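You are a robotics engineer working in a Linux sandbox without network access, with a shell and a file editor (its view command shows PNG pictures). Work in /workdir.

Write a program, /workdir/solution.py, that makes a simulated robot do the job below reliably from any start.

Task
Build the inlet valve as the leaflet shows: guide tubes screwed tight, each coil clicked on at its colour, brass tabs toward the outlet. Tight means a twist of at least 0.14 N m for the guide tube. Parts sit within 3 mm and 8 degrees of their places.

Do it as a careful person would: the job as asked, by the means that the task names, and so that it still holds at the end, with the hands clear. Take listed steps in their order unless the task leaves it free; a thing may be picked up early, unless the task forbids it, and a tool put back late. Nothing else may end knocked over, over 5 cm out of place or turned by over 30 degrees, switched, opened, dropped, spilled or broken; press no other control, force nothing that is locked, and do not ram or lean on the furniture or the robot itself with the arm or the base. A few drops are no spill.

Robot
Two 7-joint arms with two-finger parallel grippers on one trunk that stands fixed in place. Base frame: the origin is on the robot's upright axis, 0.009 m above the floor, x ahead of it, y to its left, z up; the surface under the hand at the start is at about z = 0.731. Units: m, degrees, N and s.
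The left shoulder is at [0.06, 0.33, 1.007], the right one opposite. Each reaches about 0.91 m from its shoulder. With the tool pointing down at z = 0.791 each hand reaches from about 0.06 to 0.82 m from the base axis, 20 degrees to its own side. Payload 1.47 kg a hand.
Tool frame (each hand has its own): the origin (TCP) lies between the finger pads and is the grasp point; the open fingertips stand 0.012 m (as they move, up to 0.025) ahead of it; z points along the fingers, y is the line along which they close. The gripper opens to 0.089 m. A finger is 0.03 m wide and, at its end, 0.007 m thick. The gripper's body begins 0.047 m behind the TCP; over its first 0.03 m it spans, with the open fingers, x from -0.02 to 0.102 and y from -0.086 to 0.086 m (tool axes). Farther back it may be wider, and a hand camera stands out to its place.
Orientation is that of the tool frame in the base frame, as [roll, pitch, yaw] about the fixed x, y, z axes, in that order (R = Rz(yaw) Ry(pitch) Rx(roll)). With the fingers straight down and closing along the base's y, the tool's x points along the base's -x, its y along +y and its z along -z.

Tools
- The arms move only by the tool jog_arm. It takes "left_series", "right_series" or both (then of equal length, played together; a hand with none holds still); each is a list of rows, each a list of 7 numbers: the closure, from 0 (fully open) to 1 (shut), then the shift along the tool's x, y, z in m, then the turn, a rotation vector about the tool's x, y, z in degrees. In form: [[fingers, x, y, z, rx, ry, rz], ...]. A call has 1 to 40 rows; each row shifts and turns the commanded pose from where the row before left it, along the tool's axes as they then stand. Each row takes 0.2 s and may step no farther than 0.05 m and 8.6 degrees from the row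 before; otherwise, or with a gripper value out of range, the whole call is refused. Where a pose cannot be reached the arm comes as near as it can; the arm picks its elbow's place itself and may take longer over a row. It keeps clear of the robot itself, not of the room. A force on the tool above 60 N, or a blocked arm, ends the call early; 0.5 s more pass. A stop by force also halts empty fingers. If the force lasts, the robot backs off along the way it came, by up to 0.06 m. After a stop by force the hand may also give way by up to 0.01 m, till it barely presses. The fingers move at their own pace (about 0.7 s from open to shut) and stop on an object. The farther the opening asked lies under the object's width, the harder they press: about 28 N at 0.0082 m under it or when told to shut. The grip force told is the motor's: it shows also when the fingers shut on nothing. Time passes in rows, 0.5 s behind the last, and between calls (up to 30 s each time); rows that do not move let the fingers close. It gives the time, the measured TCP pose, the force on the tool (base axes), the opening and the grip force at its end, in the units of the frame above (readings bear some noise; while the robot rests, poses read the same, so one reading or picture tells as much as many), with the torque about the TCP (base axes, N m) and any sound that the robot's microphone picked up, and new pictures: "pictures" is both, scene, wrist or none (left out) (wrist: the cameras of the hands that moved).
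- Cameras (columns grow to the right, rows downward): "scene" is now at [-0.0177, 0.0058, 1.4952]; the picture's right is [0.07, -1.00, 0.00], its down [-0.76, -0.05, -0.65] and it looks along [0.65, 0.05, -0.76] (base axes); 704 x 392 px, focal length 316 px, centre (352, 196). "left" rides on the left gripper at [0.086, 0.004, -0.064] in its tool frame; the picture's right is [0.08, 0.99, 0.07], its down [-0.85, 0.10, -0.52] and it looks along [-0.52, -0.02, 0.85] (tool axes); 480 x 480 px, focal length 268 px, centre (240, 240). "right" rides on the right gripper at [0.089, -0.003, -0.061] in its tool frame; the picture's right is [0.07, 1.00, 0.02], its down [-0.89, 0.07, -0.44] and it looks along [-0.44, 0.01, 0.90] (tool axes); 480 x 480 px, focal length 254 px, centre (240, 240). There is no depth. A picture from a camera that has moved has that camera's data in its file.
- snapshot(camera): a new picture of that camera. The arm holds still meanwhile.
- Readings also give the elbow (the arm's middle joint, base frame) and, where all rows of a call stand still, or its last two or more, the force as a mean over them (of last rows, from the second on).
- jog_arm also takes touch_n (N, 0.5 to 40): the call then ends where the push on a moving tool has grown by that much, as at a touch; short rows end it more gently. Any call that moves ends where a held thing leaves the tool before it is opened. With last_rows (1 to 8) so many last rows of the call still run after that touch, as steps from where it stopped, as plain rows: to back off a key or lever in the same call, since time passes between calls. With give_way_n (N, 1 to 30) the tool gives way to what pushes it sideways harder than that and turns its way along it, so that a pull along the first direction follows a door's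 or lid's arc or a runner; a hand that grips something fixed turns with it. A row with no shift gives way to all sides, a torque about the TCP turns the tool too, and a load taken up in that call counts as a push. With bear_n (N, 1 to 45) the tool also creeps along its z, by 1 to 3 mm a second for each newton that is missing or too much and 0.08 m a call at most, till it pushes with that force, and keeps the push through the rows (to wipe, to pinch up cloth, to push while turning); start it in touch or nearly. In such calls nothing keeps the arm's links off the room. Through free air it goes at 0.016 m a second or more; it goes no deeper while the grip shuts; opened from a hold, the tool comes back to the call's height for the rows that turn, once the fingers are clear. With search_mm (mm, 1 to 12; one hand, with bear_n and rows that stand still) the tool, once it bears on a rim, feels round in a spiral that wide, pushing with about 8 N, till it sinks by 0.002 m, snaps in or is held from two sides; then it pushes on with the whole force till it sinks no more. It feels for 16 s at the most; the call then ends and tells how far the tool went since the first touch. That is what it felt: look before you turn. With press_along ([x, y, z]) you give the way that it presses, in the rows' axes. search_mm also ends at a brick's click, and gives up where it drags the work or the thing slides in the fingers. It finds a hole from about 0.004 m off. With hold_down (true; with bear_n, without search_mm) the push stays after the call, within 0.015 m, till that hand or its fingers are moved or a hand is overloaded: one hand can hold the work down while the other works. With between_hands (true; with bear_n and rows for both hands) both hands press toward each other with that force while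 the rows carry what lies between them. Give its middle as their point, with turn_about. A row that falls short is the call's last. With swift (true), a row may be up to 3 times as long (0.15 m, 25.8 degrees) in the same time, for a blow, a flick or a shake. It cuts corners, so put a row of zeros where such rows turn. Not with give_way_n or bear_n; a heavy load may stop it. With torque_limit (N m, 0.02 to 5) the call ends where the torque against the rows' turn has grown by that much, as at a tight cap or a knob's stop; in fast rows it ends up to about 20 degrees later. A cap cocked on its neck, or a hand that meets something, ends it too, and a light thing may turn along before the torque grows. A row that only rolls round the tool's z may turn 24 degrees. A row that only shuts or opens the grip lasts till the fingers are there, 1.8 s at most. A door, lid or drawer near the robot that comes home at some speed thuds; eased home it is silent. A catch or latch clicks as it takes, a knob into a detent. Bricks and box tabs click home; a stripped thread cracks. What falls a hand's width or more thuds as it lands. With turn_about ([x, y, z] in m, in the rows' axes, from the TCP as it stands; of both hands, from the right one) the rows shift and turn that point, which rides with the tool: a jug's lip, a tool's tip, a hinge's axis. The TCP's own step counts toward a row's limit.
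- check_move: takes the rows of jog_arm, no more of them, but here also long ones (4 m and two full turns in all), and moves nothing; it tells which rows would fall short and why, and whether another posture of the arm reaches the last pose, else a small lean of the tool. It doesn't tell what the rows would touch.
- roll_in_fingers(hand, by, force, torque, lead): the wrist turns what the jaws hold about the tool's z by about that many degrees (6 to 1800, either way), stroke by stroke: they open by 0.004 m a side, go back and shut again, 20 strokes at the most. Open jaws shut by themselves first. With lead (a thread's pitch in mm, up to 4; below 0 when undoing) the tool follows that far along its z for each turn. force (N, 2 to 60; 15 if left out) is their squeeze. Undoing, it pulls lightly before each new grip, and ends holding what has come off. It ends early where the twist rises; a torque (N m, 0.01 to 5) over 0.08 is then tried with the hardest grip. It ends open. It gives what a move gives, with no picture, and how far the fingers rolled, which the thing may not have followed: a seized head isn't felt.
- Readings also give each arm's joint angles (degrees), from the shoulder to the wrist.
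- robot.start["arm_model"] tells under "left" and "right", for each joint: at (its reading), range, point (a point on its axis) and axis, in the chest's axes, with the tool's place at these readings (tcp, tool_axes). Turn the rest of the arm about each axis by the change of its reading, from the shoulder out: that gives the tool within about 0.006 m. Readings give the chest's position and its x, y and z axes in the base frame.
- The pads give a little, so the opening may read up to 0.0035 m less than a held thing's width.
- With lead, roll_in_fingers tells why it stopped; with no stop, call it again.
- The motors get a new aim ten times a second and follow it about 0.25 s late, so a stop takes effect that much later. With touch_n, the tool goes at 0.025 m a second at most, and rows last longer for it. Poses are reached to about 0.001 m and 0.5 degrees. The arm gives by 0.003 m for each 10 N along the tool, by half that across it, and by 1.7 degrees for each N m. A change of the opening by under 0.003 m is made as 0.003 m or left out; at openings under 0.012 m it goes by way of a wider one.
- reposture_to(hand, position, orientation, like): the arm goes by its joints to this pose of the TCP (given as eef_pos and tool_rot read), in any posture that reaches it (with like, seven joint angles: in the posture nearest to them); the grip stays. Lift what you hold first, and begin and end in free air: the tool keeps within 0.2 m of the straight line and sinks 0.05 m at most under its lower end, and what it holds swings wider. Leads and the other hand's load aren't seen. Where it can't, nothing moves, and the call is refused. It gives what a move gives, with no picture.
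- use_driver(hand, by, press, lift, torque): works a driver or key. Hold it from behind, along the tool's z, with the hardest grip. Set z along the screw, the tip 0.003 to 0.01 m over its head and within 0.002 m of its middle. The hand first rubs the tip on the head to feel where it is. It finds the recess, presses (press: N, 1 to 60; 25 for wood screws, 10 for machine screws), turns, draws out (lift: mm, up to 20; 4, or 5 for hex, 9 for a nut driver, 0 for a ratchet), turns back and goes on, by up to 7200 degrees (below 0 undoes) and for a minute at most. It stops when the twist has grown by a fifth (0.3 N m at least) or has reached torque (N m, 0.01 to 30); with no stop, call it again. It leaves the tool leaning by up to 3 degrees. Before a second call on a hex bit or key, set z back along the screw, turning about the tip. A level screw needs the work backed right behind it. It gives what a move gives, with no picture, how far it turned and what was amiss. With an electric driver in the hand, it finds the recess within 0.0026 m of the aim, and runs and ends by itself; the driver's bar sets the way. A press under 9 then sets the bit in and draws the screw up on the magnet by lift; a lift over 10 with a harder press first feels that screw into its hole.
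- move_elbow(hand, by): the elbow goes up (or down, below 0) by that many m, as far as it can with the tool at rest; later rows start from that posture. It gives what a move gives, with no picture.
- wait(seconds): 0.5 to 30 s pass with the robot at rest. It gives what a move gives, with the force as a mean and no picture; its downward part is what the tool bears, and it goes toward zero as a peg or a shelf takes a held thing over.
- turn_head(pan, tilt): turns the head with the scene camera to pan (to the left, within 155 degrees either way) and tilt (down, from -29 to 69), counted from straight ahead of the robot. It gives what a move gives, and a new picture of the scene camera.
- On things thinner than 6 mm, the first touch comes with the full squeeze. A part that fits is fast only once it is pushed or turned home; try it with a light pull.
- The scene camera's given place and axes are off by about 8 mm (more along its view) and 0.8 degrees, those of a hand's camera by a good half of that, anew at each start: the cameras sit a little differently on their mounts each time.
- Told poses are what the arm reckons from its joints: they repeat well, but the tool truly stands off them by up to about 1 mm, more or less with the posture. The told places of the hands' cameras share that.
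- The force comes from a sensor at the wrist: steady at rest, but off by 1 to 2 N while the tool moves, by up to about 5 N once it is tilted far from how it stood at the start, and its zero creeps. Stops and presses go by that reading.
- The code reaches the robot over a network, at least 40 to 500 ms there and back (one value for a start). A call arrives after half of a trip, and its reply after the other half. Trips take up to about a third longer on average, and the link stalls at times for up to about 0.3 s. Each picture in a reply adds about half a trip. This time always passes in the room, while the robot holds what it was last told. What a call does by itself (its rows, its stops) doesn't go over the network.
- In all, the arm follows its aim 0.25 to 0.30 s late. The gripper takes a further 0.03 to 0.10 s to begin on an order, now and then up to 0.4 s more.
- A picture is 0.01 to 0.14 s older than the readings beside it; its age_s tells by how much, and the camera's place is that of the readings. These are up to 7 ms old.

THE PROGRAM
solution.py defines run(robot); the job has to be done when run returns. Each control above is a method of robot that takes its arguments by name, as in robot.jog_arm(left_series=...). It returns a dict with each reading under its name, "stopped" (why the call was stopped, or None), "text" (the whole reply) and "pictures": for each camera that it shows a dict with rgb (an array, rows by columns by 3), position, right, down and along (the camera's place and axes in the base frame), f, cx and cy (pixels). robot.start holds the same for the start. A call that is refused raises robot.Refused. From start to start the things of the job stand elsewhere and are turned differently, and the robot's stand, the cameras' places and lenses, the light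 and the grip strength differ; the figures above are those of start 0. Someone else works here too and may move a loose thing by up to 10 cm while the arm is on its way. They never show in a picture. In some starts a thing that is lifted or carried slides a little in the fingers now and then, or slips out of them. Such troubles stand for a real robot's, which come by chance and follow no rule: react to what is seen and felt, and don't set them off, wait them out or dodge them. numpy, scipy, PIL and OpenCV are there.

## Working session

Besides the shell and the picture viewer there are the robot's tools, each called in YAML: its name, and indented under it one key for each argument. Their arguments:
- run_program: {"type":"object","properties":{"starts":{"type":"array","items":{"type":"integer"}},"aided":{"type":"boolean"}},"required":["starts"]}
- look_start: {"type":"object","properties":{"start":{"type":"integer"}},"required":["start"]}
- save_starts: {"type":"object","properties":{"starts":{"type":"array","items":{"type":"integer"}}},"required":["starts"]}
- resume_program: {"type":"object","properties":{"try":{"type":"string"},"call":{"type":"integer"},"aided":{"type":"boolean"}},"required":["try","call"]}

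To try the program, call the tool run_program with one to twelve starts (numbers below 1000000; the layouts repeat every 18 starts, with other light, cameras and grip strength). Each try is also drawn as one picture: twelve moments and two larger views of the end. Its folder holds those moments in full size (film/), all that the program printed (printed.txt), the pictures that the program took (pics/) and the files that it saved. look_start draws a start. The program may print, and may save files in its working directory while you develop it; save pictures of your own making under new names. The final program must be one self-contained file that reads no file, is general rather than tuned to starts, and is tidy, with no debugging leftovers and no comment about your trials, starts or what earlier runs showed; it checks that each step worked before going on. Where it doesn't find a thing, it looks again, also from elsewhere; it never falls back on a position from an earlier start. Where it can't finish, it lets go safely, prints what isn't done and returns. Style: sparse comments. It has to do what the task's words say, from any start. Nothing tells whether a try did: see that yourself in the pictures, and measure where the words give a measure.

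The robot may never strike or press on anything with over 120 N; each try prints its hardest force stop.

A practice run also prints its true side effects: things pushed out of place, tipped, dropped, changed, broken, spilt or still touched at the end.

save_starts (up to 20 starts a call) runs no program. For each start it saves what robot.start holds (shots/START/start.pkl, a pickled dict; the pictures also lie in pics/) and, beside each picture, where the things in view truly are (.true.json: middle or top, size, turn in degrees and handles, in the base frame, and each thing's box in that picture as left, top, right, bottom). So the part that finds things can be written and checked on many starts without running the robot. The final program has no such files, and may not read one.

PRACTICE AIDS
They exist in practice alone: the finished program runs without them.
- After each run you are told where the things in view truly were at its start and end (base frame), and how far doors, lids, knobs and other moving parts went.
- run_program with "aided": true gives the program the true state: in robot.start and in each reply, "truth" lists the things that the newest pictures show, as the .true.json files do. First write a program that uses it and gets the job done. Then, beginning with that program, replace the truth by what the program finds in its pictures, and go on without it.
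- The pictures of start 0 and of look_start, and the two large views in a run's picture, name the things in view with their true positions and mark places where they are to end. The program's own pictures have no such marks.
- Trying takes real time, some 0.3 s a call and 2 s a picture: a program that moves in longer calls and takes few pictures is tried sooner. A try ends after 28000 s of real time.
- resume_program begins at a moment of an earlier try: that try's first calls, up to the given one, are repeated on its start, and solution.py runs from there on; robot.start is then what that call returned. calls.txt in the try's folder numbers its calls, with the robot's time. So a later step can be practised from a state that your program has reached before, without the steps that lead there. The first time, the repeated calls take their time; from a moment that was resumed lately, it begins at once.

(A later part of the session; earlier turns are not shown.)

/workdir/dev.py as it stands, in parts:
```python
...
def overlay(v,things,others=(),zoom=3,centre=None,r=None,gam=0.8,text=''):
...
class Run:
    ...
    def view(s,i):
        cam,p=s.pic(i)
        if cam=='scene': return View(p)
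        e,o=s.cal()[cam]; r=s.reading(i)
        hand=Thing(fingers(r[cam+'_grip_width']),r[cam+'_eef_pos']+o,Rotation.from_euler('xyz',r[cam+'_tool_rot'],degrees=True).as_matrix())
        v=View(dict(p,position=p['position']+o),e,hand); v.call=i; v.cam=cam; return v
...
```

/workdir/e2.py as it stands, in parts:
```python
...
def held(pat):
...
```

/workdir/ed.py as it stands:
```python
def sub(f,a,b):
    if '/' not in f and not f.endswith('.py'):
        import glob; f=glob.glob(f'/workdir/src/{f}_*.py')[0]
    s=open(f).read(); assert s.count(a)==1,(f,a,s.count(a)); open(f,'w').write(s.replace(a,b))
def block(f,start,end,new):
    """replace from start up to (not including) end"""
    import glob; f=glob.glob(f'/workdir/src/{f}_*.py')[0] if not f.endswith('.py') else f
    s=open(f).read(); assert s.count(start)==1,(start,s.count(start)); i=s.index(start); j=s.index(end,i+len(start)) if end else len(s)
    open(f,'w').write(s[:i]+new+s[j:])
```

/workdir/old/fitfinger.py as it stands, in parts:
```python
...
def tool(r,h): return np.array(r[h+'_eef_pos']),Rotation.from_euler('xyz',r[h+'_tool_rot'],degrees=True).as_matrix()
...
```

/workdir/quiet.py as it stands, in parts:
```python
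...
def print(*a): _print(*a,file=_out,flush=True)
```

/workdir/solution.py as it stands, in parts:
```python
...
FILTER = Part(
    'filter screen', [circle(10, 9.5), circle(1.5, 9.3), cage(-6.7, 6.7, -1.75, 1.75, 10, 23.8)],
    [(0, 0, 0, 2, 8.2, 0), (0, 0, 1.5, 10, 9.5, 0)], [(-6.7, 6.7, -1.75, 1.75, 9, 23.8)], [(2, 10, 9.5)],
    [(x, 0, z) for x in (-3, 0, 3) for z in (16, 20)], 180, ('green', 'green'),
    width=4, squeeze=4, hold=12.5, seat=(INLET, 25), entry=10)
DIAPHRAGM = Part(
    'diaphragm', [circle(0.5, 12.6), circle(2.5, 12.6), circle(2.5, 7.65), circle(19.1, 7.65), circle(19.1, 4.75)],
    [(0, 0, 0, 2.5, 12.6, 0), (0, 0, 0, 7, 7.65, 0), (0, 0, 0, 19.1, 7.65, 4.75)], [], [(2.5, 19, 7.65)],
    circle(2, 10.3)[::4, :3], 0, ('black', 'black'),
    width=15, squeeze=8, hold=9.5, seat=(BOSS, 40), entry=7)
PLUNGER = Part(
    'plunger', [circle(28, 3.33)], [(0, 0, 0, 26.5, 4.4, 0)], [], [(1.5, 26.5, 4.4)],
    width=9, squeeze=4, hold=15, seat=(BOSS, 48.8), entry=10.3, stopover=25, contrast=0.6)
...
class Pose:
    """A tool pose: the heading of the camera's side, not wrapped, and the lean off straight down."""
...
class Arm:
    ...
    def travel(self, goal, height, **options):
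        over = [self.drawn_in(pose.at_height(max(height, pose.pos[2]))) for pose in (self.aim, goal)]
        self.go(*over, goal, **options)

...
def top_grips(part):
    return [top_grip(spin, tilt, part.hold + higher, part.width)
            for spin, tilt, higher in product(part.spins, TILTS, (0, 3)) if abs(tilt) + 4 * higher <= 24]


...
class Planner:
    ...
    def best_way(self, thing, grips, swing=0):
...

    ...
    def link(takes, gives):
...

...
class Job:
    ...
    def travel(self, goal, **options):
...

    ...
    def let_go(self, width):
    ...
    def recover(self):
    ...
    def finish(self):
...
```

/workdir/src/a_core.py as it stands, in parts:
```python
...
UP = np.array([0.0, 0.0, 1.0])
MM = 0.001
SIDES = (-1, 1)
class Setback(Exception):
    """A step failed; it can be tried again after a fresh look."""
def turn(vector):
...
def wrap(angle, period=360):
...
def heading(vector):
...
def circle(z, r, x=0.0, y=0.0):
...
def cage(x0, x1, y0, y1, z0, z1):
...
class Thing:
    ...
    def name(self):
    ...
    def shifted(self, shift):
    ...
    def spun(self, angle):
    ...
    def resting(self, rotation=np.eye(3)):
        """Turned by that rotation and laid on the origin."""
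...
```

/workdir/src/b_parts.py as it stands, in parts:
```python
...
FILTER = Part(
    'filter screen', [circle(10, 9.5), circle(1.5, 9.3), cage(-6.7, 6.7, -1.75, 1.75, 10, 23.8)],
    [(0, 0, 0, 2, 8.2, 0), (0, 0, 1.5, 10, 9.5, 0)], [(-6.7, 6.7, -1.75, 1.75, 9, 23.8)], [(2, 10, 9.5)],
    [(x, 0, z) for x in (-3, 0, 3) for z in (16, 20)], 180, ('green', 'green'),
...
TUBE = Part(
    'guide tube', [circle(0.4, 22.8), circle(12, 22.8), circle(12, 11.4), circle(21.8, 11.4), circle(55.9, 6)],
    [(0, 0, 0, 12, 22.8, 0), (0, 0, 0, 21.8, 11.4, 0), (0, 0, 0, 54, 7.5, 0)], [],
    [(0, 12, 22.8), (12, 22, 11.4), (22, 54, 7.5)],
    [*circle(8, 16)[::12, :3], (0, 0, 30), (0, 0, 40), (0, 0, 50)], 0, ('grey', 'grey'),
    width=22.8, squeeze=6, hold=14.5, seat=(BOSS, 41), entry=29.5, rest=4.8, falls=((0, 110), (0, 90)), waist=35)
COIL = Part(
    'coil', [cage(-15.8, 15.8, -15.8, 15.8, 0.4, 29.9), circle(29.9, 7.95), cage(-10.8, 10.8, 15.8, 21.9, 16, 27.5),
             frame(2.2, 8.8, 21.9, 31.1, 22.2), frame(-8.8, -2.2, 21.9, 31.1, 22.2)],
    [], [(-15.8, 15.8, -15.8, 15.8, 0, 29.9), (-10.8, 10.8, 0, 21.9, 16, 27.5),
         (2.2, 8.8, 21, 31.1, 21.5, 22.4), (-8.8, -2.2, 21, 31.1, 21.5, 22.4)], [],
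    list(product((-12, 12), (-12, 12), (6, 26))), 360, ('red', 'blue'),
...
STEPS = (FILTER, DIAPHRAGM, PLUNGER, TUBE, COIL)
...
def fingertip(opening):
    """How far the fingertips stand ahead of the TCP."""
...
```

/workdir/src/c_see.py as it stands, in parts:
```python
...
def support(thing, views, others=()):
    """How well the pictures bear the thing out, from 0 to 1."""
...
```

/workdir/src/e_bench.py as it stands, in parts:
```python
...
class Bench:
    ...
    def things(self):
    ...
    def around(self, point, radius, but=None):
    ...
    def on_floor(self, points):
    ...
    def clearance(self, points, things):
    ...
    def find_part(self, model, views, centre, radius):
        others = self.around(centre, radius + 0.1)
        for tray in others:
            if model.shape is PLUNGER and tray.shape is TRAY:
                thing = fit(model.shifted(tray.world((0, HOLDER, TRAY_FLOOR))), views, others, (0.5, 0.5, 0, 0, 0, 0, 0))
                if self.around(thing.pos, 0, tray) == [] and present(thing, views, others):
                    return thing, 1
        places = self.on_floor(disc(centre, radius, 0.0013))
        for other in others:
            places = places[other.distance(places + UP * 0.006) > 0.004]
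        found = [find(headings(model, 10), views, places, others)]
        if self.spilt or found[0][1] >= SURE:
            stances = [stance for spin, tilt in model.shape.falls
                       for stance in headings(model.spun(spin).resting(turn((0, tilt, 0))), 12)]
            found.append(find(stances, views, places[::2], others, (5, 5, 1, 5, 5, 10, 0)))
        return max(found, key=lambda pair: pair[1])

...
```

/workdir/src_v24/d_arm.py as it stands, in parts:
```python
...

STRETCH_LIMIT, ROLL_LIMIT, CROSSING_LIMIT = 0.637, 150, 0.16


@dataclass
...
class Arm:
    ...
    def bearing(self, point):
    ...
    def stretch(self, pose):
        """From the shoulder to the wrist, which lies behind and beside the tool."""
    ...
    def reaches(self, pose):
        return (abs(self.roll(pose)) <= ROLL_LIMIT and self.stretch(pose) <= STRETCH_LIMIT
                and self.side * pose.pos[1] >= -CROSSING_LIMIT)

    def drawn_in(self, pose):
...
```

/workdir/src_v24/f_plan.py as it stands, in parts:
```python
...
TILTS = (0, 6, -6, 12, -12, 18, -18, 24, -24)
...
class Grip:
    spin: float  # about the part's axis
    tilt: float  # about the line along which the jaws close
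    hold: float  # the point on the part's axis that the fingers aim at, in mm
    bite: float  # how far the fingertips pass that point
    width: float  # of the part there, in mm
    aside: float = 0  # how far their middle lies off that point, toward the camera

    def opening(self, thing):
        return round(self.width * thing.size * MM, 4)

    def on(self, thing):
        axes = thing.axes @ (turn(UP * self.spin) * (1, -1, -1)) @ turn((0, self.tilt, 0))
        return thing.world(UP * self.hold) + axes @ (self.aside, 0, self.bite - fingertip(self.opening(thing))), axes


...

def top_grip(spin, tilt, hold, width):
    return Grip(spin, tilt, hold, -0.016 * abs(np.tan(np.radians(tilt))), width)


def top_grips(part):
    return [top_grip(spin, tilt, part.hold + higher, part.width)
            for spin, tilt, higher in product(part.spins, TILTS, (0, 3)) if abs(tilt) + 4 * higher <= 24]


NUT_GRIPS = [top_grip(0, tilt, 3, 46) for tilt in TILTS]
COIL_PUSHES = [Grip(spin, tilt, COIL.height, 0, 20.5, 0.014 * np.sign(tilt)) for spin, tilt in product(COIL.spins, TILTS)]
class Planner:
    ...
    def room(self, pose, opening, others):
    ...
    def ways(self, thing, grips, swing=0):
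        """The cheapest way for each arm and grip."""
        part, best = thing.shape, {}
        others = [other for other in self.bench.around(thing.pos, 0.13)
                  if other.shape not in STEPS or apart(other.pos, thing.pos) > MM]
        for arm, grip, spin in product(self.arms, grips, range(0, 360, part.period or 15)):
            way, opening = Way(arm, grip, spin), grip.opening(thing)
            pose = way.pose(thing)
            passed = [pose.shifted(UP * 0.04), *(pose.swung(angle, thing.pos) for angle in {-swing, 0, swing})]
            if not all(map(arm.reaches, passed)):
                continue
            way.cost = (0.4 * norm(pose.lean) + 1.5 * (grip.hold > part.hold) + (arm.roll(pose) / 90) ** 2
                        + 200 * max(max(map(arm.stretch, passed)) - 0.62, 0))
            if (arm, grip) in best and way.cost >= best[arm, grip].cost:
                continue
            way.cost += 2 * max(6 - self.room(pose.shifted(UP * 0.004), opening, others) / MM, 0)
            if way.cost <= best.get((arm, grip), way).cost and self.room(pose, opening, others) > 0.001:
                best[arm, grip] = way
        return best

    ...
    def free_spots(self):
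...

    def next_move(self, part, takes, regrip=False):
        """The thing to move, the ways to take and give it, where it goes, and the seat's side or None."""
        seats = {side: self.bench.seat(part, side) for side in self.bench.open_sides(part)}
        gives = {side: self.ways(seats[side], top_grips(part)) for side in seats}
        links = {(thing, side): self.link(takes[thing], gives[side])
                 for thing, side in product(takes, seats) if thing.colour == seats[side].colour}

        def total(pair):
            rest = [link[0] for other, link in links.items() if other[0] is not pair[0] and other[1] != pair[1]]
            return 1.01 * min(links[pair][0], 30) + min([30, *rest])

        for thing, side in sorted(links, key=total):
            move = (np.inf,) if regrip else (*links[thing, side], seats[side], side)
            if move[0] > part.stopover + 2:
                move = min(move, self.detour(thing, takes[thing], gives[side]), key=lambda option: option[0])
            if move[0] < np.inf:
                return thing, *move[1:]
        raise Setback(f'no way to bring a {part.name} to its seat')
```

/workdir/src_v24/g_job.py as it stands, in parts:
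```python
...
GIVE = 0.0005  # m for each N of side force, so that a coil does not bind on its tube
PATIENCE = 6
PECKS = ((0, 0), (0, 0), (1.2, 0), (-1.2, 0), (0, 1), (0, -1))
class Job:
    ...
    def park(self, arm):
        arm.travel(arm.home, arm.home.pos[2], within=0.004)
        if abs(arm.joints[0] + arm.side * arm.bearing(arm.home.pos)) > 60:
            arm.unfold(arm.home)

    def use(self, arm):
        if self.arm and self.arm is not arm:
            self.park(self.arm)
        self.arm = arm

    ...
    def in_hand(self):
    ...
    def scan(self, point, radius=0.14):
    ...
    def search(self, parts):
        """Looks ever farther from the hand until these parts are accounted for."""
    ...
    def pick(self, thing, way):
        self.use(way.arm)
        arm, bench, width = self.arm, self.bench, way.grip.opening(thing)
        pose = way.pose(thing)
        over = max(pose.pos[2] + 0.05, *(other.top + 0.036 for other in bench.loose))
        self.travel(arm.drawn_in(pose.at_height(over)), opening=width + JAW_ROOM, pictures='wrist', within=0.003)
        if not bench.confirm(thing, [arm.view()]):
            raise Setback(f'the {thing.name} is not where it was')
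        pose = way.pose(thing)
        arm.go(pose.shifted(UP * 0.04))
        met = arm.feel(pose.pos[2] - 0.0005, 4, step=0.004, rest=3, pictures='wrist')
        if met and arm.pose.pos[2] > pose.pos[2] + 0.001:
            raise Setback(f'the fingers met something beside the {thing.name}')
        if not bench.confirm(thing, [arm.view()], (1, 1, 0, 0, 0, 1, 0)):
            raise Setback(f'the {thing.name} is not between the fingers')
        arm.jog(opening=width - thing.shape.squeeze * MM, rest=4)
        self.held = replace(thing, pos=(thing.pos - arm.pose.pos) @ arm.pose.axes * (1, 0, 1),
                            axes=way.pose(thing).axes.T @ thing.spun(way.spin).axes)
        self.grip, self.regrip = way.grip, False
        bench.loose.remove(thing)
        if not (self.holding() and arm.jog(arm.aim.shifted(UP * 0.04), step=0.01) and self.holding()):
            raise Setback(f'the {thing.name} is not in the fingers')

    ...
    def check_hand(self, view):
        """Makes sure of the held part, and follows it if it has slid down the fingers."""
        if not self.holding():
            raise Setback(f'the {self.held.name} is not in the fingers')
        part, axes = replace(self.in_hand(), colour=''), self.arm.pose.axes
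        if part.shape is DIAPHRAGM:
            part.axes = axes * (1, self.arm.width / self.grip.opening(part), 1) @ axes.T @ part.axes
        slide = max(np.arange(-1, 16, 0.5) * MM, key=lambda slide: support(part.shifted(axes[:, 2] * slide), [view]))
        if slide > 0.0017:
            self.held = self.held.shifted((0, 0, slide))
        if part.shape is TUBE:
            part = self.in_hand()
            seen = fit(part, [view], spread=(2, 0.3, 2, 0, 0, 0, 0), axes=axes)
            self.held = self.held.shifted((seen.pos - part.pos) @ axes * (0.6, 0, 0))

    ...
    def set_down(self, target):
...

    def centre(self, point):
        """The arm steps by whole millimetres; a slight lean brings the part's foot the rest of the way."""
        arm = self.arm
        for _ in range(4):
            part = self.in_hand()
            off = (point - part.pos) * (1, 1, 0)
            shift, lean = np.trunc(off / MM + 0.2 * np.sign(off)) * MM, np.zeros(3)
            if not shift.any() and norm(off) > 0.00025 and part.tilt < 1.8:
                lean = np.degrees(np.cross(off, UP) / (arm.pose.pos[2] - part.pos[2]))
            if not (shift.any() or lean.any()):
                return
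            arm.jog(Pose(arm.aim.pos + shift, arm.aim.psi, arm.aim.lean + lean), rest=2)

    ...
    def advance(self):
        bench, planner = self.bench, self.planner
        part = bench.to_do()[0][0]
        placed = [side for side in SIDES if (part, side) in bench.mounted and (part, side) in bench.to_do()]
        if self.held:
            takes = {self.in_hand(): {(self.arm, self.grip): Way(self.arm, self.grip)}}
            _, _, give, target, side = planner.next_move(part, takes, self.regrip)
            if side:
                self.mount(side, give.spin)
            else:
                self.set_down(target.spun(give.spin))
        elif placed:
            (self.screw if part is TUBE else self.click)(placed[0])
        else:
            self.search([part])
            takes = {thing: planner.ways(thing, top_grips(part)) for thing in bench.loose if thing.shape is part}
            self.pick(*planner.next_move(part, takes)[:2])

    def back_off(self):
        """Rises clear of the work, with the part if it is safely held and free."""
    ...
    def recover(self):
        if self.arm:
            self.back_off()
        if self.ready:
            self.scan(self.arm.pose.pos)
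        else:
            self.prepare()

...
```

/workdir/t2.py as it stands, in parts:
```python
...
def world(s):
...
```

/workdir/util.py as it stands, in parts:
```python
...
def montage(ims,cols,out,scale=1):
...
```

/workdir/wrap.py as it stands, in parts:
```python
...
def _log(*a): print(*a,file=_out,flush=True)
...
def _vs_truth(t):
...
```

View /workdir/pics/a.png

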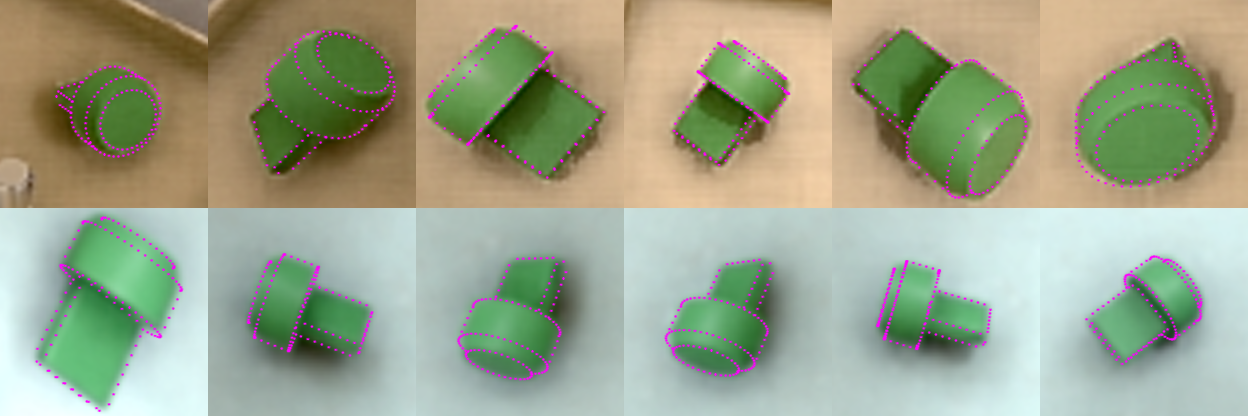

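```bash
cd /workdir && python - <<'E'
from ed import *
sub('b',"[circle(10, 9.5), circle(1.5, 9.3), cage(","[circle(10, 9.5), circle(1.5, 9.3), circle(0, 7.7), cage(")
sub('b',"[(0, 0, 0, 2, 8.2, 0), (0, 0, 1.5","[(0, 0, 0, 2, 7.7, 0), (0, 0, 1.5")
sub('e',"(5, 5, 1, 5, 5, 10, 0)","(5, 5, 1, 2, 2, 10, 0)")
# --- arm
sub('d',"STRETCH_LIMIT, ROLL_LIMIT, CROSSING_LIMIT = 0.637, 150, 0.16\n","STRETCH_LIMIT, ROLL_LIMIT, CROSSING_LIMIT = 0.637, 150, 0.16\nLEAN_LIMIT, OUTWARD_LEAN_LIMIT = 35, 55\n")
sub('d',"""        return (abs(self.roll(pose)) <= ROLL_LIMIT and self.stretch(pose) <= STRETCH_LIMIT
                and self.side * pose.pos[1] >= -CROSSING_LIMIT)
""","""        roll = abs(self.roll(pose))
        outward = roll < 45 and abs(wrap(heading(pose.axes[:, 2]) - self.bearing(pose.pos))) < 35
        return (roll <= ROLL_LIMIT and norm(pose.lean) < (OUTWARD_LEAN_LIMIT if outward else LEAN_LIMIT) + 1
                and 0.28 <= self.stretch(pose) <= STRETCH_LIMIT and self.side * pose.pos[1] >= -CROSSING_LIMIT)

    def winding(self):
        \"\"\"How far the elbow has drifted from above the line to the tool.\"\"\"
        return abs(self.joints[0] + self.side * self.bearing(self.pose.pos))
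""")
# --- plan
sub('f',"""    aside: float = 0  # how far their middle lies off that point, toward the camera
""","""    aside: float = 0  # how far their middle lies off that point, toward the camera
    across: float = 0  # and along the line of the jaws
""")
sub('f',"""        return thing.world(UP * self.hold) + axes @ (self.aside, 0, self.bite - fingertip(self.opening(thing))), axes
""","""        offset = (self.aside, self.across, self.bite - fingertip(self.opening(thing)))
        return thing.world(UP * self.hold) + axes @ offset, axes
""")
sub('f',"NUT_GRIPS =",'''def side_grips(thing, leans, sides=(1,)):
    """Grips across a fallen part, with the hand leaning toward its top and reaching just past its axis."""
    part, upturned = thing.shape, thing.tilt > 150
    spin, hold = (0, 0) if upturned else (heading(thing.axes[2]), part.waist)
    spin = 90 * round(spin / 90) if part is COIL else spin
    for spin, lean, side, depth in product((90, 270) if upturned else [spin], leans, sides, (0.004, 0.006, 0.009)):
        cos, sin = turn(UP * (thing.tilt - lean))[:2, 0]
        aside = max(0.016 - depth / max(cos, 0.01), -0.013)
        bite = (depth - (0.016 - aside) * max(cos, 0)) / max(sin, 0.5)
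        spin += 90 * (1 - side)
        span = part.corners[part.corners[:, 2] > hold] @ -turn(UP * spin)[:, 1]
        yield Grip(spin, side * (lean - thing.tilt), hold, bite, np.ptp(span), side * aside,
                   (span.min() + span.max()) / 2 * thing.size * MM, 0.009 - depth)


NUT_GRIPS =''')
sub('f',"""    across: float = 0  # and along the line of the jaws
""","""    across: float = 0  # and along the line of the jaws
    scant: float = 0  # how much less of the part it takes than the best grip
""")
sub('f',"""def top_grip(spin, tilt, hold, width):
    return Grip(spin, tilt, hold, -0.016 * abs(np.tan(np.radians(tilt))), width)
""","""def top_grip(spin, tilt, hold, width, higher=0):
    return Grip(spin, tilt, hold + higher, -0.016 * abs(np.tan(np.radians(tilt))), width, scant=higher * MM)
""")
sub('f',"top_grip(spin, tilt, part.hold + higher, part.width)","top_grip(spin, tilt, part.hold, part.width, higher)")
sub('f',"1.5 * (grip.hold > part.hold)","(2.5 if thing.fallen else 0.5) * grip.scant / MM")
sub('f',"    def next_move(",'''    def righting(self, thing):
        """How to take a fallen part and where to put it: on its foot, or else so that it can be stood up."""
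        def slanted(lying):
            return self.ways(lying, list(side_grips(lying, [min(OUTWARD_LEAN_LIMIT, lying.tilt - LEAN_LIMIT)])))

        def put(ways, rise):
            for way in sorted(ways.values(), key=lambda way: way.cost)[:4]:
                start = way.pose(thing)
                swing = turn(-start.axes[:, 1] * rise * (norm(start.lean) + LEAN_LIMIT))
                for spot, roll in product(self.free_spots()[::5], sorted(range(-140, 141, 20), key=abs)):
                    yaw = turn(UP * (way.arm.bearing(spot) + roll - start.psi))
                    target = thing.resting(yaw @ swing).shifted(spot)
                    pose, others = way.pose(target), self.bench.around(spot, 0.3, thing)
                    pose = pose.shifted(UP * max(0.008 - self.room(pose, way.grip.opening(thing), []), 0))
                    if way.arm.reaches(pose) and self.room(pose, way.grip.opening(thing), others) > 0.007:
                        yield way, target

        for way, target in put(slanted(thing), True):
            return way, target
        for way, target in put(self.ways(thing, list(side_grips(thing, TILTS, SIDES))), False):
            if slanted(target):
                return way, target
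        raise Setback(f'no way to stand the {thing.name} up')

    def next_move(''')
sub('f',"""        others = [other for other in self.bench.around(thing.pos, 0.13)""","""        others = [other for other in self.bench.around(thing.pos, 0.3 if thing.fallen else 0.13)""")
# --- job
sub('g',"""        if abs(arm.joints[0] + arm.side * arm.bearing(arm.home.pos)) > 60:
""","""        if arm.winding() > 60:
""")
sub('g',"""        if self.arm and self.arm is not arm:
""","""        if self.arm and (self.arm is not arm or arm.winding() > 85):
""")
sub('g',"""        self.held = replace(thing, pos=(thing.pos - arm.pose.pos) @ arm.pose.axes * (1, 0, 1),
                            axes=way.pose(thing).axes.T @ thing.spun(way.spin).axes)
""","""        pose = way.pose(thing)
        seen, centred = ((thing.pos - hand.pos) @ hand.axes for hand in (arm.pose, pose))
        self.held = replace(thing, pos=np.where((1, 0, 1), seen, centred), axes=pose.axes.T @ thing.spun(way.spin).axes)
""")
block('g',"        slide = max(np.arange(-1, 16, 0.5)","        if part.shape is TUBE:\n            part = self.in_hand()","""        slides = np.arange(-1.5, 16, 0.5) * MM
        scores = np.array([support(part.shifted(axes[:, 2] * slide), [view]) for slide in slides])
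        if scores.max() > max(0.24, 1.2 * scores[slides < 0.0017].max()):
            self.held = self.held.shifted((0, 0, slides[scores.argmax()]))
""")
sub('g',"""    def centre(self, point):""",'''    def stand_up(self, thing):
        """Takes a fallen part one move nearer to standing on its foot."""
        bench = self.bench
        bench.loose.remove(thing)
        self.scan(thing.middle, 0.06)
        for fallen in [other for other in bench.loose if other.name == thing.name and other.fallen][:1]:
            way, target = self.planner.righting(fallen)
            self.pick(fallen, way)
            self.set_down(target.spun(way.spin))
            bench.loose.pop()
        raise Setback(f'the {thing.name} has fallen over')

    def centre(self, point):''')
sub('g',"""            self.search([part])
""","""            self.search([part])
            for thing in bench.loose:
                if thing.fallen:
                    self.stand_up(thing)
""")
sub('g',"""        if self.ready:
            self.scan(self.arm.pose.pos)
""","""        if self.ready:
            self.bench.spilt = True
            self.scan(self.arm.pose.pos)
""")
sub('g',"PATIENCE = 6","PATIENCE = 9")
E
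cat > t3.py <<'E'
from t2 import *
rng=np.random.default_rng(int(sys.argv[1]))
for part in STEPS:
  for spin,tilt in part.falls[:5]:
    out=[]; t0=time.time()
    for rep in range(5):
        b,p=world(rng.integers(18)); th=[t for t in b.loose if t.shape is part]; t=th[rng.integers(len(th))]
        for q in STEPS[:STEPS.index(part)]:
            b.loose=[x for x in b.loose if x.shape is not q]; b.mounted+=[(q,-1),(q,1)]
        b.loose.remove(t)
        while True:
            f=replace(t,axes=np.eye(3)).spun(spin).resting(turn(UP*rng.uniform(0,360))@turn((0,tilt,0))).shifted(b.on_floor(t.pos+rng.normal(0,0.03,3)))
            if b.clearance(f.world(part.corners)+UP*0.002,b.things())>0.001: break
        s=''
        for k in range(5):
            b.loose.append(f)
            try: way,g=p.righting(f)
            except Setback: s+='FAIL(%.2f,%.2f)'%tuple(f.pos[:2]); break
            b.loose.remove(f); P=way.pose(f);Q=way.pose(g); s+=f'{way.arm.name[0]}{norm(P.lean):.0f}>{norm(Q.lean):.0f}@{way.arm.roll(Q):.0f}/{9-way.grip.scant*1000:.0f}={g.tilt:.0f} '; f=g
            if not g.fallen: break
        out.append(s)
    print(part.name[:5],spin,tilt,'| '.join(out),round(time.time()-t0))
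E
python t3.py 0 2>&1 | cut -c1-260
```

```text
filte 90 118 r0>0@79/9=118 l55>35@-98/6=28 | r18>18@0/6=118 r55>35@39/6=28 | r0>0@79/9=118 l55>35@0/6=28 | FAIL(0.56,0.29)| r0>0@0/9=118 r55>35@39/6=28  2
filte 0 101 r24>24@-60/9=101 l55>35@0/9=11 | r0>0@0/9=101 r55>35@0/9=11 | l55>35@-38/4=11 | FAIL(0.49,-0.24)| r18>18@80/6=101 l55>35@0/9=11  1
filte 0 90 r0>0@0/9=90 r55>35@19/9=0 | l55>35@-58/9=0 | l0>0@0/9=90 l55>35@-19/9=0 | r0>0@79/9=90 l55>35@-39/9=0 | r0>0@79/9=90 l55>35@-58/9=0  1
filte 30 90 r55>35@19/9=0 | r0>0@79/9=90 l55>35@-39/9=0 | l0>0@0/9=90 l55>35@-58/9=0 | r0>0@-60/9=90 l55>35@0/9=0 | r0>0@0/9=90 r55>35@-39/9=0  1
filte 60 90 FAIL(0.58,0.20)| r0>0@79/9=90 l55>35@0/9=0 | r24>24@80/9=90 l55>35@-39/9=0 | r55>35@19/9=0 | l0>0@-79/9=90 r55>35@58/9=0  1
diaph 0 107 r55>35@19/6=17 | l55>35@-19/6=17 | l0>0@0/9=107 l55>35@-19/6=17 | r0>0@78/9=107 l55>35@-19/6=17 | r18>18@0/6=107 r55>35@58/6=17  4
plung 0 90 l0>0@-78/6=90 r55>35@58/4=0 | FAIL(0.57,0.29)| FAIL(0.64,0.27)| l0>0@0/4=90 l55>35@-38/4=0 | FAIL(0.50,0.36) 4
guide 0 110 l12>12@-78/9=110 r55>35@-0/9=20 | l6>6@-78/9=110 r55>35@-0/9=20 | l0>0@-78/9=110 r55>35@-39/9=20 | l0>0@-58/9=110 r55>35@-39/9=20 | FAIL(0.67,-0.23) 6
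guide 0 90 r55>35@19/9=0 | l55>35@-19/9=0 | l0>0@-78/9=90 r55>35@-0/9=0 | r0>0@-0/9=90 r55>35@-38/4=0 | l55>35@-19/9=0  1
coil 0 90 r55>35@-19/9=0 | r0>0@119/9=90 l55>35@-58/9=0 | r0>0@119/9=90 l55>35@-58/9=0 | l18>18@-80/9=90 r55>35@1/9=0 | l55>35@1/6=0  1
coil 90 90 l6>6@-79/9=90 r55>35@19/9=0 | l12>12@-59/9=90 r55>35@58/9=0 | r0>0@79/9=90 l55>35@0/9=0 | r55>35@19/9=0 | l0>0@-79/9=90 r55>35@-58/9=0  1
coil 180 90 l0>0@-79/9=90 r55>35@38/9=0 | l0>0@-21/9=90 l55>35@-59/9=0 | r0>0@-1/9=90 r55>35@-1/9=0 | r55>35@38/9=0 | r0>0@79/6=90 l55>35@-59/9=0  1
coil 270 55 r20>35@19/9=0 | r20>35@-39/9=0 | l0>0@-0/9=55 r20>35@-0/9=0 | r0>0@-0/9=55 l20>35@0/9=0 | l20>35@-19/9=0  0
coil 90 180 r0>0@0/9=180 r55>35@-59/9=90 l55>35@-19/9=0 | l0>0@0/9=180 l55>35@-39/9=90 l0>0@0/9=90 l55>35@0/9=0 | l12>12@-0/9=180 l55>35@0/6=90 l55>35@-58/9=0 | l0>0@0/9=180 l55>35@-59/9=90 r0>0@79/9=90 l55>35@-59/9=0 | l55>35@0/9=90 l55>35@0/9=0  4
```

```bash
cd /workdir && cat > test_fall.py <<'E'

def run(robot):
    job = Job(robot)
    job.recover()
    b, p = job.bench, job.planner
    rng = np.random.default_rng(int(b.valve.pos[0] * 1e6))
    for part in (FILTER, TUBE, COIL, PLUNGER, DIAPHRAGM, FILTER, COIL):
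        t = [x for x in b.loose if x.shape is part and not x.fallen][0]
        home = replace(t)
        _log('PLAN TEST', t.name)
        try:
            job.pick(t, p.best_way(t, top_grips(part)))
            arm, spot = job.arm, p.free_spots()[0]
            roll = rng.choice([0, 0, 70, -70]) if part in (COIL, FILTER) else 0
            job.travel(Pose(spot + UP * (0.07 if roll else 0.05), arm.bearing(spot) + roll, turn(UP * arm.bearing(spot)) @ (0, -66, 0)), within=0.004)
            job.let_go(0.06)
        except Setback:
            pass
        for k in range(7):
            try:
                job.recover()
                job.search(STEPS)
                f = [x for x in b.loose if x.fallen]
                if f:
                    job.stand_up(f[0])
                t = [x for x in b.loose if x.name == home.name][-1]
                _, take, give = p.link(p.ways(t, top_grips(part)), p.ways(home, top_grips(part)))
                if take:
                    job.pick(t, take)
                    job.set_down(home.spun(give.spin))
                _log('END OK', t.name, k)
                break
            except Setback:
                pass
        else:
            _log('END BAD', t.name)
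            break
    job.finish()
E
cat >> wrap.py <<'E'
_rt=Planner.righting
def _righting(s,t):
    way,g=_rt(s,t); P=way.pose(t);Q=way.pose(g); _log('PLAN RIGHT',t.name,f'{t.tilt:.0f} {way.arm.name} lean {norm(P.lean):.0f}@{way.arm.roll(P):.0f} > {norm(Q.lean):.0f}@{way.arm.roll(Q):.0f} depth {9-way.grip.scant*1000:.0f} spin {way.spin} -> {g.tilt:.0f}',_vs_truth(t)); return way,g
Planner.righting=_righting
E
cat src/*.py test_fall.py wrap.py > solution.py; python -c "import solution"
```

```text
(no output)
```

run_program:
  starts: [131,136]
  aided: true

```text
start 131: the program ran to its end; ended at 1094 s after 282 calls; force stops 0; side effects: none; picture: runs/025_start131/film.png
truly, at the start (base frame, m): inlet valve body middle [0.636, 0.025, 0.758], turned -107.0 degrees; diaphragm middle [0.603, 0.295, 0.748], turned 166.0 degrees; plunger middle [0.581, 0.272, 0.752], turned -164.0 degrees; filter screen middle [0.578, 0.21, 0.75], turned -25.0 degrees; diaphragm middle [0.587, -0.186, 0.748], turned -33.0 degrees; plunger middle [0.58, -0.234, 0.752], turned -50.0 degrees; filter screen middle [0.604, -0.299, 0.75], turned 91.0 degrees; guide tube middle [0.677, 0.283, 0.767], turned 118.0 degrees; red coil middle [0.675, 0.195, 0.753], turned 62.0 degrees; guide tube middle [0.663, -0.173, 0.767], turned -121.0 degrees; blue coil middle [0.658, -0.299, 0.753], turned 29.0 degrees; beige parts tray middle [0.63, -0.25, 0.741], turned -86.0 degrees; white parts tray middle [0.64, 0.255, 0.741], turned -87.0 degrees
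truly, at the end (base frame, m): inlet valve body middle [0.636, 0.025, 0.758], turned -107.0 degrees; diaphragm middle [0.603, 0.295, 0.748], turned 166.0 degrees; filter screen middle [0.578, 0.21, 0.75], turned -25.0 degrees; diaphragm middle [0.587, -0.186, 0.748], turned -33.0 degrees; plunger middle [0.49, 0.0, 0.738], turned 52.0 degrees; filter screen middle [0.604, -0.3, 0.75], turned -91.0 degrees; guide tube middle [0.677, 0.283, 0.767], turned 118.0 degrees; red coil middle [0.675, 0.195, 0.753], turned 62.0 degrees; guide tube middle [0.662, -0.174, 0.767], turned -139.0 degrees; blue coil middle [0.658, -0.298, 0.753], turned 29.0 degrees; beige parts tray middle [0.63, -0.25, 0.741], turned -86.0 degrees; white parts tray middle [0.64, 0.255, 0.741], turned -87.0 degrees
Not done: the filter screen on the HOT side.
Not done: the filter screen on the COLD side.
Not done: the diaphragm on the HOT side.
Not done: the diaphragm on the COLD side.
Not done: the plunger on the HOT side.
Not done: the plunger on the COLD side.
Not done: the guide tube on the HOT side.
Not done: the guide tube on the COLD side.
Not done: the coil on the HOT side.
Not done: the coil on the COLD side.

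start 136: the program ran to its end; ended at 305 s after 57 calls; force stops 0; side effects: none; picture: runs/025_start136/film.png
truly, at the start (base frame, m): inlet valve body middle [0.649, 0.036, 0.77], turned -105.0 degrees; diaphragm middle [0.66, 0.439, 0.76], turned -126.0 degrees; plunger middle [0.639, 0.393, 0.764], turned 176.0 degrees; filter screen middle [0.632, 0.32, 0.762], turned -177.0 degrees; diaphragm middle [0.636, -0.176, 0.76], turned -159.0 degrees; plunger middle [0.652, -0.215, 0.764], turned -107.0 degrees; filter screen middle [0.641, -0.275, 0.762], turned 73.0 degrees; guide tube middle [0.749, 0.417, 0.778], turned -136.0 degrees; red coil middle [0.736, 0.354, 0.765], turned -155.0 degrees; guide tube middle [0.739, -0.145, 0.778], turned -47.0 degrees; blue coil middle [0.751, -0.219, 0.765], turned -92.0 degrees; beige parts tray middle [0.696, -0.205, 0.753], turned -77.0 degrees
truly, at the end (base frame, m): inlet valve body middle [0.649, 0.036, 0.77], turned -105.0 degrees; diaphragm middle [0.66, 0.439, 0.76], turned -126.0 degrees; diaphragm middle [0.636, -0.176, 0.76], turned -159.0 degrees; plunger middle [0.652, -0.215, 0.764], turned -107.0 degrees; filter screen middle [0.641, -0.275, 0.762], turned 73.0 degrees; guide tube middle [0.749, 0.417, 0.778], turned -136.0 degrees; red coil middle [0.736, 0.354, 0.765], turned -155.0 degrees; guide tube middle [0.739, -0.145, 0.778], turned -47.0 degrees; blue coil middle [0.751, -0.219, 0.765], turned -92.0 degrees; beige parts tray middle [0.696, -0.205, 0.753], turned -77.0 degrees; white parts tray middle [0.7, 0.389, 0.753], turned -89.0 degrees
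FAILED Setback('stopped in row 4 (right hand): the arm was blocked; the commanded pose is now the measured one')
```

```bash
cd /workdir && cat > ev.sh <<'E'
# ev.sh dir : short story of a run
awk '/^[0-9]+ [lr] /{c=$1} /^(PLAN (TEST|RIGHT)|SETBACK|END|SLID|PECK|REFUSED)/{print c, $0} /FIND .*(find_part|find_askew)/{ if (c>30 && $0 ~ / 0\.(2[7-9]|[3-9][0-9]) \[/) print c, $0}' $1/out.txt | sed -E 's/ +FIND \S+//; s/ s [01]\.[0-9]+//; s/; the comm.*//; s/(green|grey|black) //; s/ screen//' | grep -v "has fallen over" | cut -c1-${2:-130}
E
bash ev.sh runs/025_start131 | head -50; tail -n 60 runs/025_start136/out.txt | grep -E "^[0-9]+ " | tail -8 | cut -c1-170; grep plunger runs/025_start136/out.txt | head -5 | cut -c1-150
```

```text
28 PLAN TEST filter
43 filter 0.42 [436.8 -10.8 743.9] tilt 90 dT [0.8 0.7 -0.0] -1.0 Ttilt 90 0.9s
46 filter 0.45 [436.5 -11.0 743.8] tilt 90 dT [0.5 0.5 -0.2] 0.2 Ttilt 90 0.9s
46 PLAN RIGHT filter 90 left lean 55@-30 > 35@-39 depth 9 spin 0 -> 0 dT [0.5 0.5 -0.2] 0.2 Ttilt 90
60 filter 0.57 [491.5 60.0 734.1] tilt 0 dT [0.5 0.0 0.3] 1.5 0.3s
60 filter 0.34 [489.5 54.9 745.6] tilt 123 dT [2.1 4.5 -6.9] 24.6 0.8s
72 END OK filter 1
72 PLAN TEST guide tube
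84 guide tube 0.46 [494.4 6.6 758.9] tilt 108 dT [0.4 0.4 0.9] Ttilt 109 5.0s
87 guide tube 0.50 [494.3 6.4 758.5] tilt 108 dT [0.5 0.0 0.7] Ttilt 109 1.9s
87 PLAN RIGHT guide tube 108 right lean 55@24 > 35@-0 depth 9 spin 0 -> 18 dT [0.5 0.0 0.7] Ttilt 109
102 guide tube 0.50 [413.9 46.1 734.1] tilt 0 dT [-0.1 0.1 0.6] 0.4s
113 END OK guide tube 1
113 PLAN TEST blue coil
127 blue coil 0.39 [532.3 23.8 734.1] tilt 0 dT [0.9 -0.5 -0.6] 113.6 Ttilt 90 0.7s
127 blue coil 0.63 [516.3 23.0 750.7] tilt 89 dT [0.1 -0.5 1.0] 96.0 Ttilt 90 1.1s
130 blue coil 0.35 [532.2 23.8 734.1] tilt 0 dT [0.6 -0.6 -0.6] 114.2 Ttilt 90 0.7s
130 blue coil 0.52 [516.7 23.4 750.9] tilt 89 dT [0.5 -0.2 1.1] 121.2 Ttilt 90 1.4s
130 PLAN RIGHT blue coil 89 right lean 12@-34 > 12@79 depth 9 spin 0 -> 89 dT [0.5 -0.2 1.1] 121.2 Ttilt 90
144 blue coil 0.37 [450.3 -21.6 734.1] tilt 0 dT [0.6 -0.3 -0.6] 112.7 Ttilt 90 0.8s
144 blue coil 0.64 [457.4 -34.4 751.1] tilt 90 dT [0.3 0.3 1.1] 53.6 Ttilt 90 1.1s
147 blue coil 0.34 [450.2 -21.1 734.1] tilt 0 dT [0.5 0.2 -0.6] 113.1 Ttilt 90 0.8s
147 blue coil 0.64 [457.4 -34.6 751.2] tilt 90 dT [0.4 0.3 1.2] 36.3 Ttilt 90 1.5s
147 PLAN RIGHT blue coil 90 left lean 55@-20 > 35@-38 depth 9 spin 0 -> 0 dT [0.4 0.3 1.2] 36.3 Ttilt 90
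163 blue coil 0.64 [490.4 61.6 734.1] tilt 0 dT [0.1 0.3 0.4] 0.2 0.7s
163 blue coil 0.52 [490.3 61.8 764.9] tilt 179 dT [5.1 9.9 0.5] 90.3 1.0s
176 END OK blue coil 2
176 PLAN TEST plunger
188 plunger 0.38 [489.7 12.2 737.5] tilt 90 dT [0.2 1.6 -0.6] Ttilt 90 2.6s
191 plunger 0.35 [470.1 -9.0 738.0] tilt 91 dT [-0.0 1.4 -0.2] Ttilt 90 0.8s
191 PLAN RIGHT plunger 91 right lean 0@8 > 0@58 depth 4 spin 0 -> 91 dT [-0.0 1.4 -0.2] Ttilt 90
206 plunger 0.34 [411.1 -52.0 739.9] tilt 89 dT [-1.0 0.1 2.0] Ttilt 90 2.6s
209 plunger 0.34 [410.2 -52.0 739.4] tilt 89 dT [-1.0 0.3 1.8] Ttilt 90 3.2s
212 plunger 0.45 [412.9 -53.2 740.2] tilt 91 dT [0.4 -1.1 1.9] Ttilt 90 3.1s
215 plunger 0.38 [411.0 -52.5 739.4] tilt 91 dT [-0.7 -0.3 1.1] Ttilt 90 0.6s
215 PLAN RIGHT plunger 91 left lean 0@-38 > 0@0 depth 4 spin 0 -> 91 dT [-0.7 -0.3 1.1] Ttilt 90
230 plunger 0.29 [483.1 11.4 740.1] tilt 89 dT [3.1 1.2 2.3] Ttilt 90 2.7s
233 plunger 0.36 [500.8 -8.7 738.2] tilt 90 dT [-0.6 -0.1 0.2] Ttilt 90 4.1s
236 plunger 0.34 [478.7 9.1 738.0] tilt 89 dT [0.2 0.6 0.2] Ttilt 90 0.6s
240 plunger 0.32 [478.6 8.3 738.1] tilt 89 dT [-0.0 -0.3 0.3] Ttilt 90 2.7s
243 plunger 0.36 [501.0 -8.9 738.4] tilt 89 dT [-0.4 -0.3 0.7] Ttilt 90 3.7s
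246 plunger 0.31 [478.9 8.8 737.5] tilt 88 dT [0.6 0.5 -0.0] Ttilt 90 1.0s
250 plunger 0.31 [502.6 -6.9 738.3] tilt 90 dT [2.1 2.8 0.4] Ttilt 90 2.6s
253 plunger 0.35 [478.1 8.7 737.6] tilt 94 dT [-0.5 0.2 -1.3] Ttilt 90 3.1s
256 plunger 0.33 [479.2 9.1 737.7] tilt 89 dT [0.4 0.1 -0.1] Ttilt 90 1.0s
260 plunger 0.32 [500.7 -8.7 738.9] tilt 87 dT [-0.6 0.1 1.7] Ttilt 90 3.4s
263 plunger 0.36 [501.3 -8.8 739.1] tilt 89 dT [-0.1 -0.2 1.2] Ttilt 90 3.5s
266 plunger 0.36 [502.8 -6.3 739.3] tilt 88 dT [2.0 3.0 1.7] Ttilt 90 0.8s
266 PLAN RIGHT plunger 88 left lean 53@-4 > 35@-39 depth 6 spin 0 -> 0 dT [2.0 3.0 1.7] Ttilt 90
269 SETBACK stand_up.pick the plunger is not between the fingers
51 r recover.search.scan.look.go 278.5 [495.0 -169.1 906.3] j [-34 5 55 124 -5 54 -99] F [0.4 -0.5 -0.6] Tz 0.0 w 88.8 0.0
52 r recover.search.scan.look.go 283.1 [451.4 -156.5 905.6] j [-30 -6 53 132 6 52 -5] F [0.2 -0.6 -0.4] Tz 0.0 w 88.8 0.0
53 r recover.search.scan.look.go 287.8 [471.7 -114.5 905.6] j [-32 6 61 124 -7 53 109] F [0.2 -0.5 -0.6] Tz 0.0 w 88.8 0.1
54 r recover.search.scan.look.go 292.1 [673.0 -295.4 905.2] j [-26 37 39 84 -24 68 117] F [0.2 -0.5 -0.6] Tz -0.01 w 88.8 0.1
55 r recover.search.scan.look.go 296.8 [638.1 -325.1 905.8] j [-46 39 60 94 -36 69 22] F [0.4 -0.7 -0.7] Tz 0.01 w 88.8 0.0
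56 r recover.search.scan.look.go 301.4 [673.6 -354.3 905.3] j [-46 54 70 81 -50 80 -76] F [0.1 -0.7 -0.6] Tz 0.01 w 88.8 0.0
57 r recover.search.scan.look.go 304.8 [634.8 -332.3 906.1] j [-52 47 71 94 -45 74 -76] F [0.3 -0.8 -0.7] Tz 0.01 w 88.8 0.1 the right forearm leant on something, up to 7
    FIT recover.scan.take_stock.account_for.find_part plunger d [-0.0 -0.2 0.0] [0.0 0.0 0.0] 0.43 0.43 
    FIND recover.scan.take_stock.account_for.find_part plunger 0.18 [667.3 -219.5 749.9] tilt 0 s 1.001 dT [15.3 -4.5 -0.1] 0.3s
    FIT recover.scan.take_stock.account_for.find_part plunger d [-0.3 -0.3 0.0] [0.0 0.0 0.0] 0.16 0.16 
    SUP recover.scan.take_stock.account_for.find_part.present plunger 0.16 [654.7 387.1 749.9] dT [15.7 -5.9 -0.1]
    FIND recover.scan.take_stock.account_for.find_part plunger 0.48 [639.0 392.5 749.9] tilt 0 s 1.001 dT [0.0 -0.5 -0.1] 0.2s
```

```bash
cd /workdir && cat > v1.py <<'E'
from dev import *
r=Run(25,136)
for i in range(48,58):
    R=r.calls[i][2]; print(i,R['right_elbow'],R['left_elbow'],R['left_eef_pos'])
print([l for l in r.calls[57][2]['text'].split('\n') if 'lean' in l or 'head' in l])
r=Run(25,131); ims=[]
for i in (189,190,191,192,194,213,216,218,264,265,266,267):
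    if not any(k[0]==i for k in r.files): continue
    v=r.view(i); T=[t for t in r.calls[i][2]['truth'] if t['name']=='plunger' and t['tilt']>45]
    if T: ims.append(overlay(v,[],zoom=2,centre=T[0]['centre'],r=48,text=str(i)))
montage(ims,6,'pics/a.png')
E
rm -f pics/a.png; python v1.py; ls runs/025_start136/film | tail -4; grep -l "leant" runs/*/out.txt
```

```text
48 [0.2711, -0.267, 1.207] [0.127, 0.3379, 1.2969] [0.5398, 0.3798, 0.9603]
49 [0.2541, -0.316, 1.2321] [0.127, 0.3379, 1.2969] [0.5398, 0.3798, 0.9604]
50 [0.2931, -0.3412, 1.1919] [0.127, 0.3379, 1.2969] [0.5397, 0.3799, 0.9604]
51 [0.1311, -0.3259, 1.2961] [0.127, 0.3379, 1.2969] [0.5397, 0.3799, 0.9604]
52 [0.082, -0.294, 1.302] [0.127, 0.3379, 1.2969] [0.5397, 0.3799, 0.9604]
53 [0.134, -0.322, 1.295] [0.127, 0.3379, 1.2969] [0.5397, 0.3799, 0.9603]
54 [0.2638, -0.39, 1.216] [0.127, 0.3379, 1.2969] [0.5397, 0.3799, 0.9603]
55 [0.235, -0.444, 1.2191] [0.127, 0.3379, 1.2969] [0.5397, 0.3799, 0.9604]
56 [0.2661, -0.4751, 1.1662] [0.127, 0.3379, 1.2969] [0.5397, 0.3799, 0.9604]
57 [0.2361, -0.4781, 1.1961] [0.127, 0.3379, 1.2969] [0.5404, 0.3795, 0.9604]
['the right forearm leant on something, up to 70 N', 'head pan, tilt: [0.0, 47.9]']
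08_180s.png
09_220s.png
10_261s.png
11_305s.png
runs/025_start136/out.txt
```

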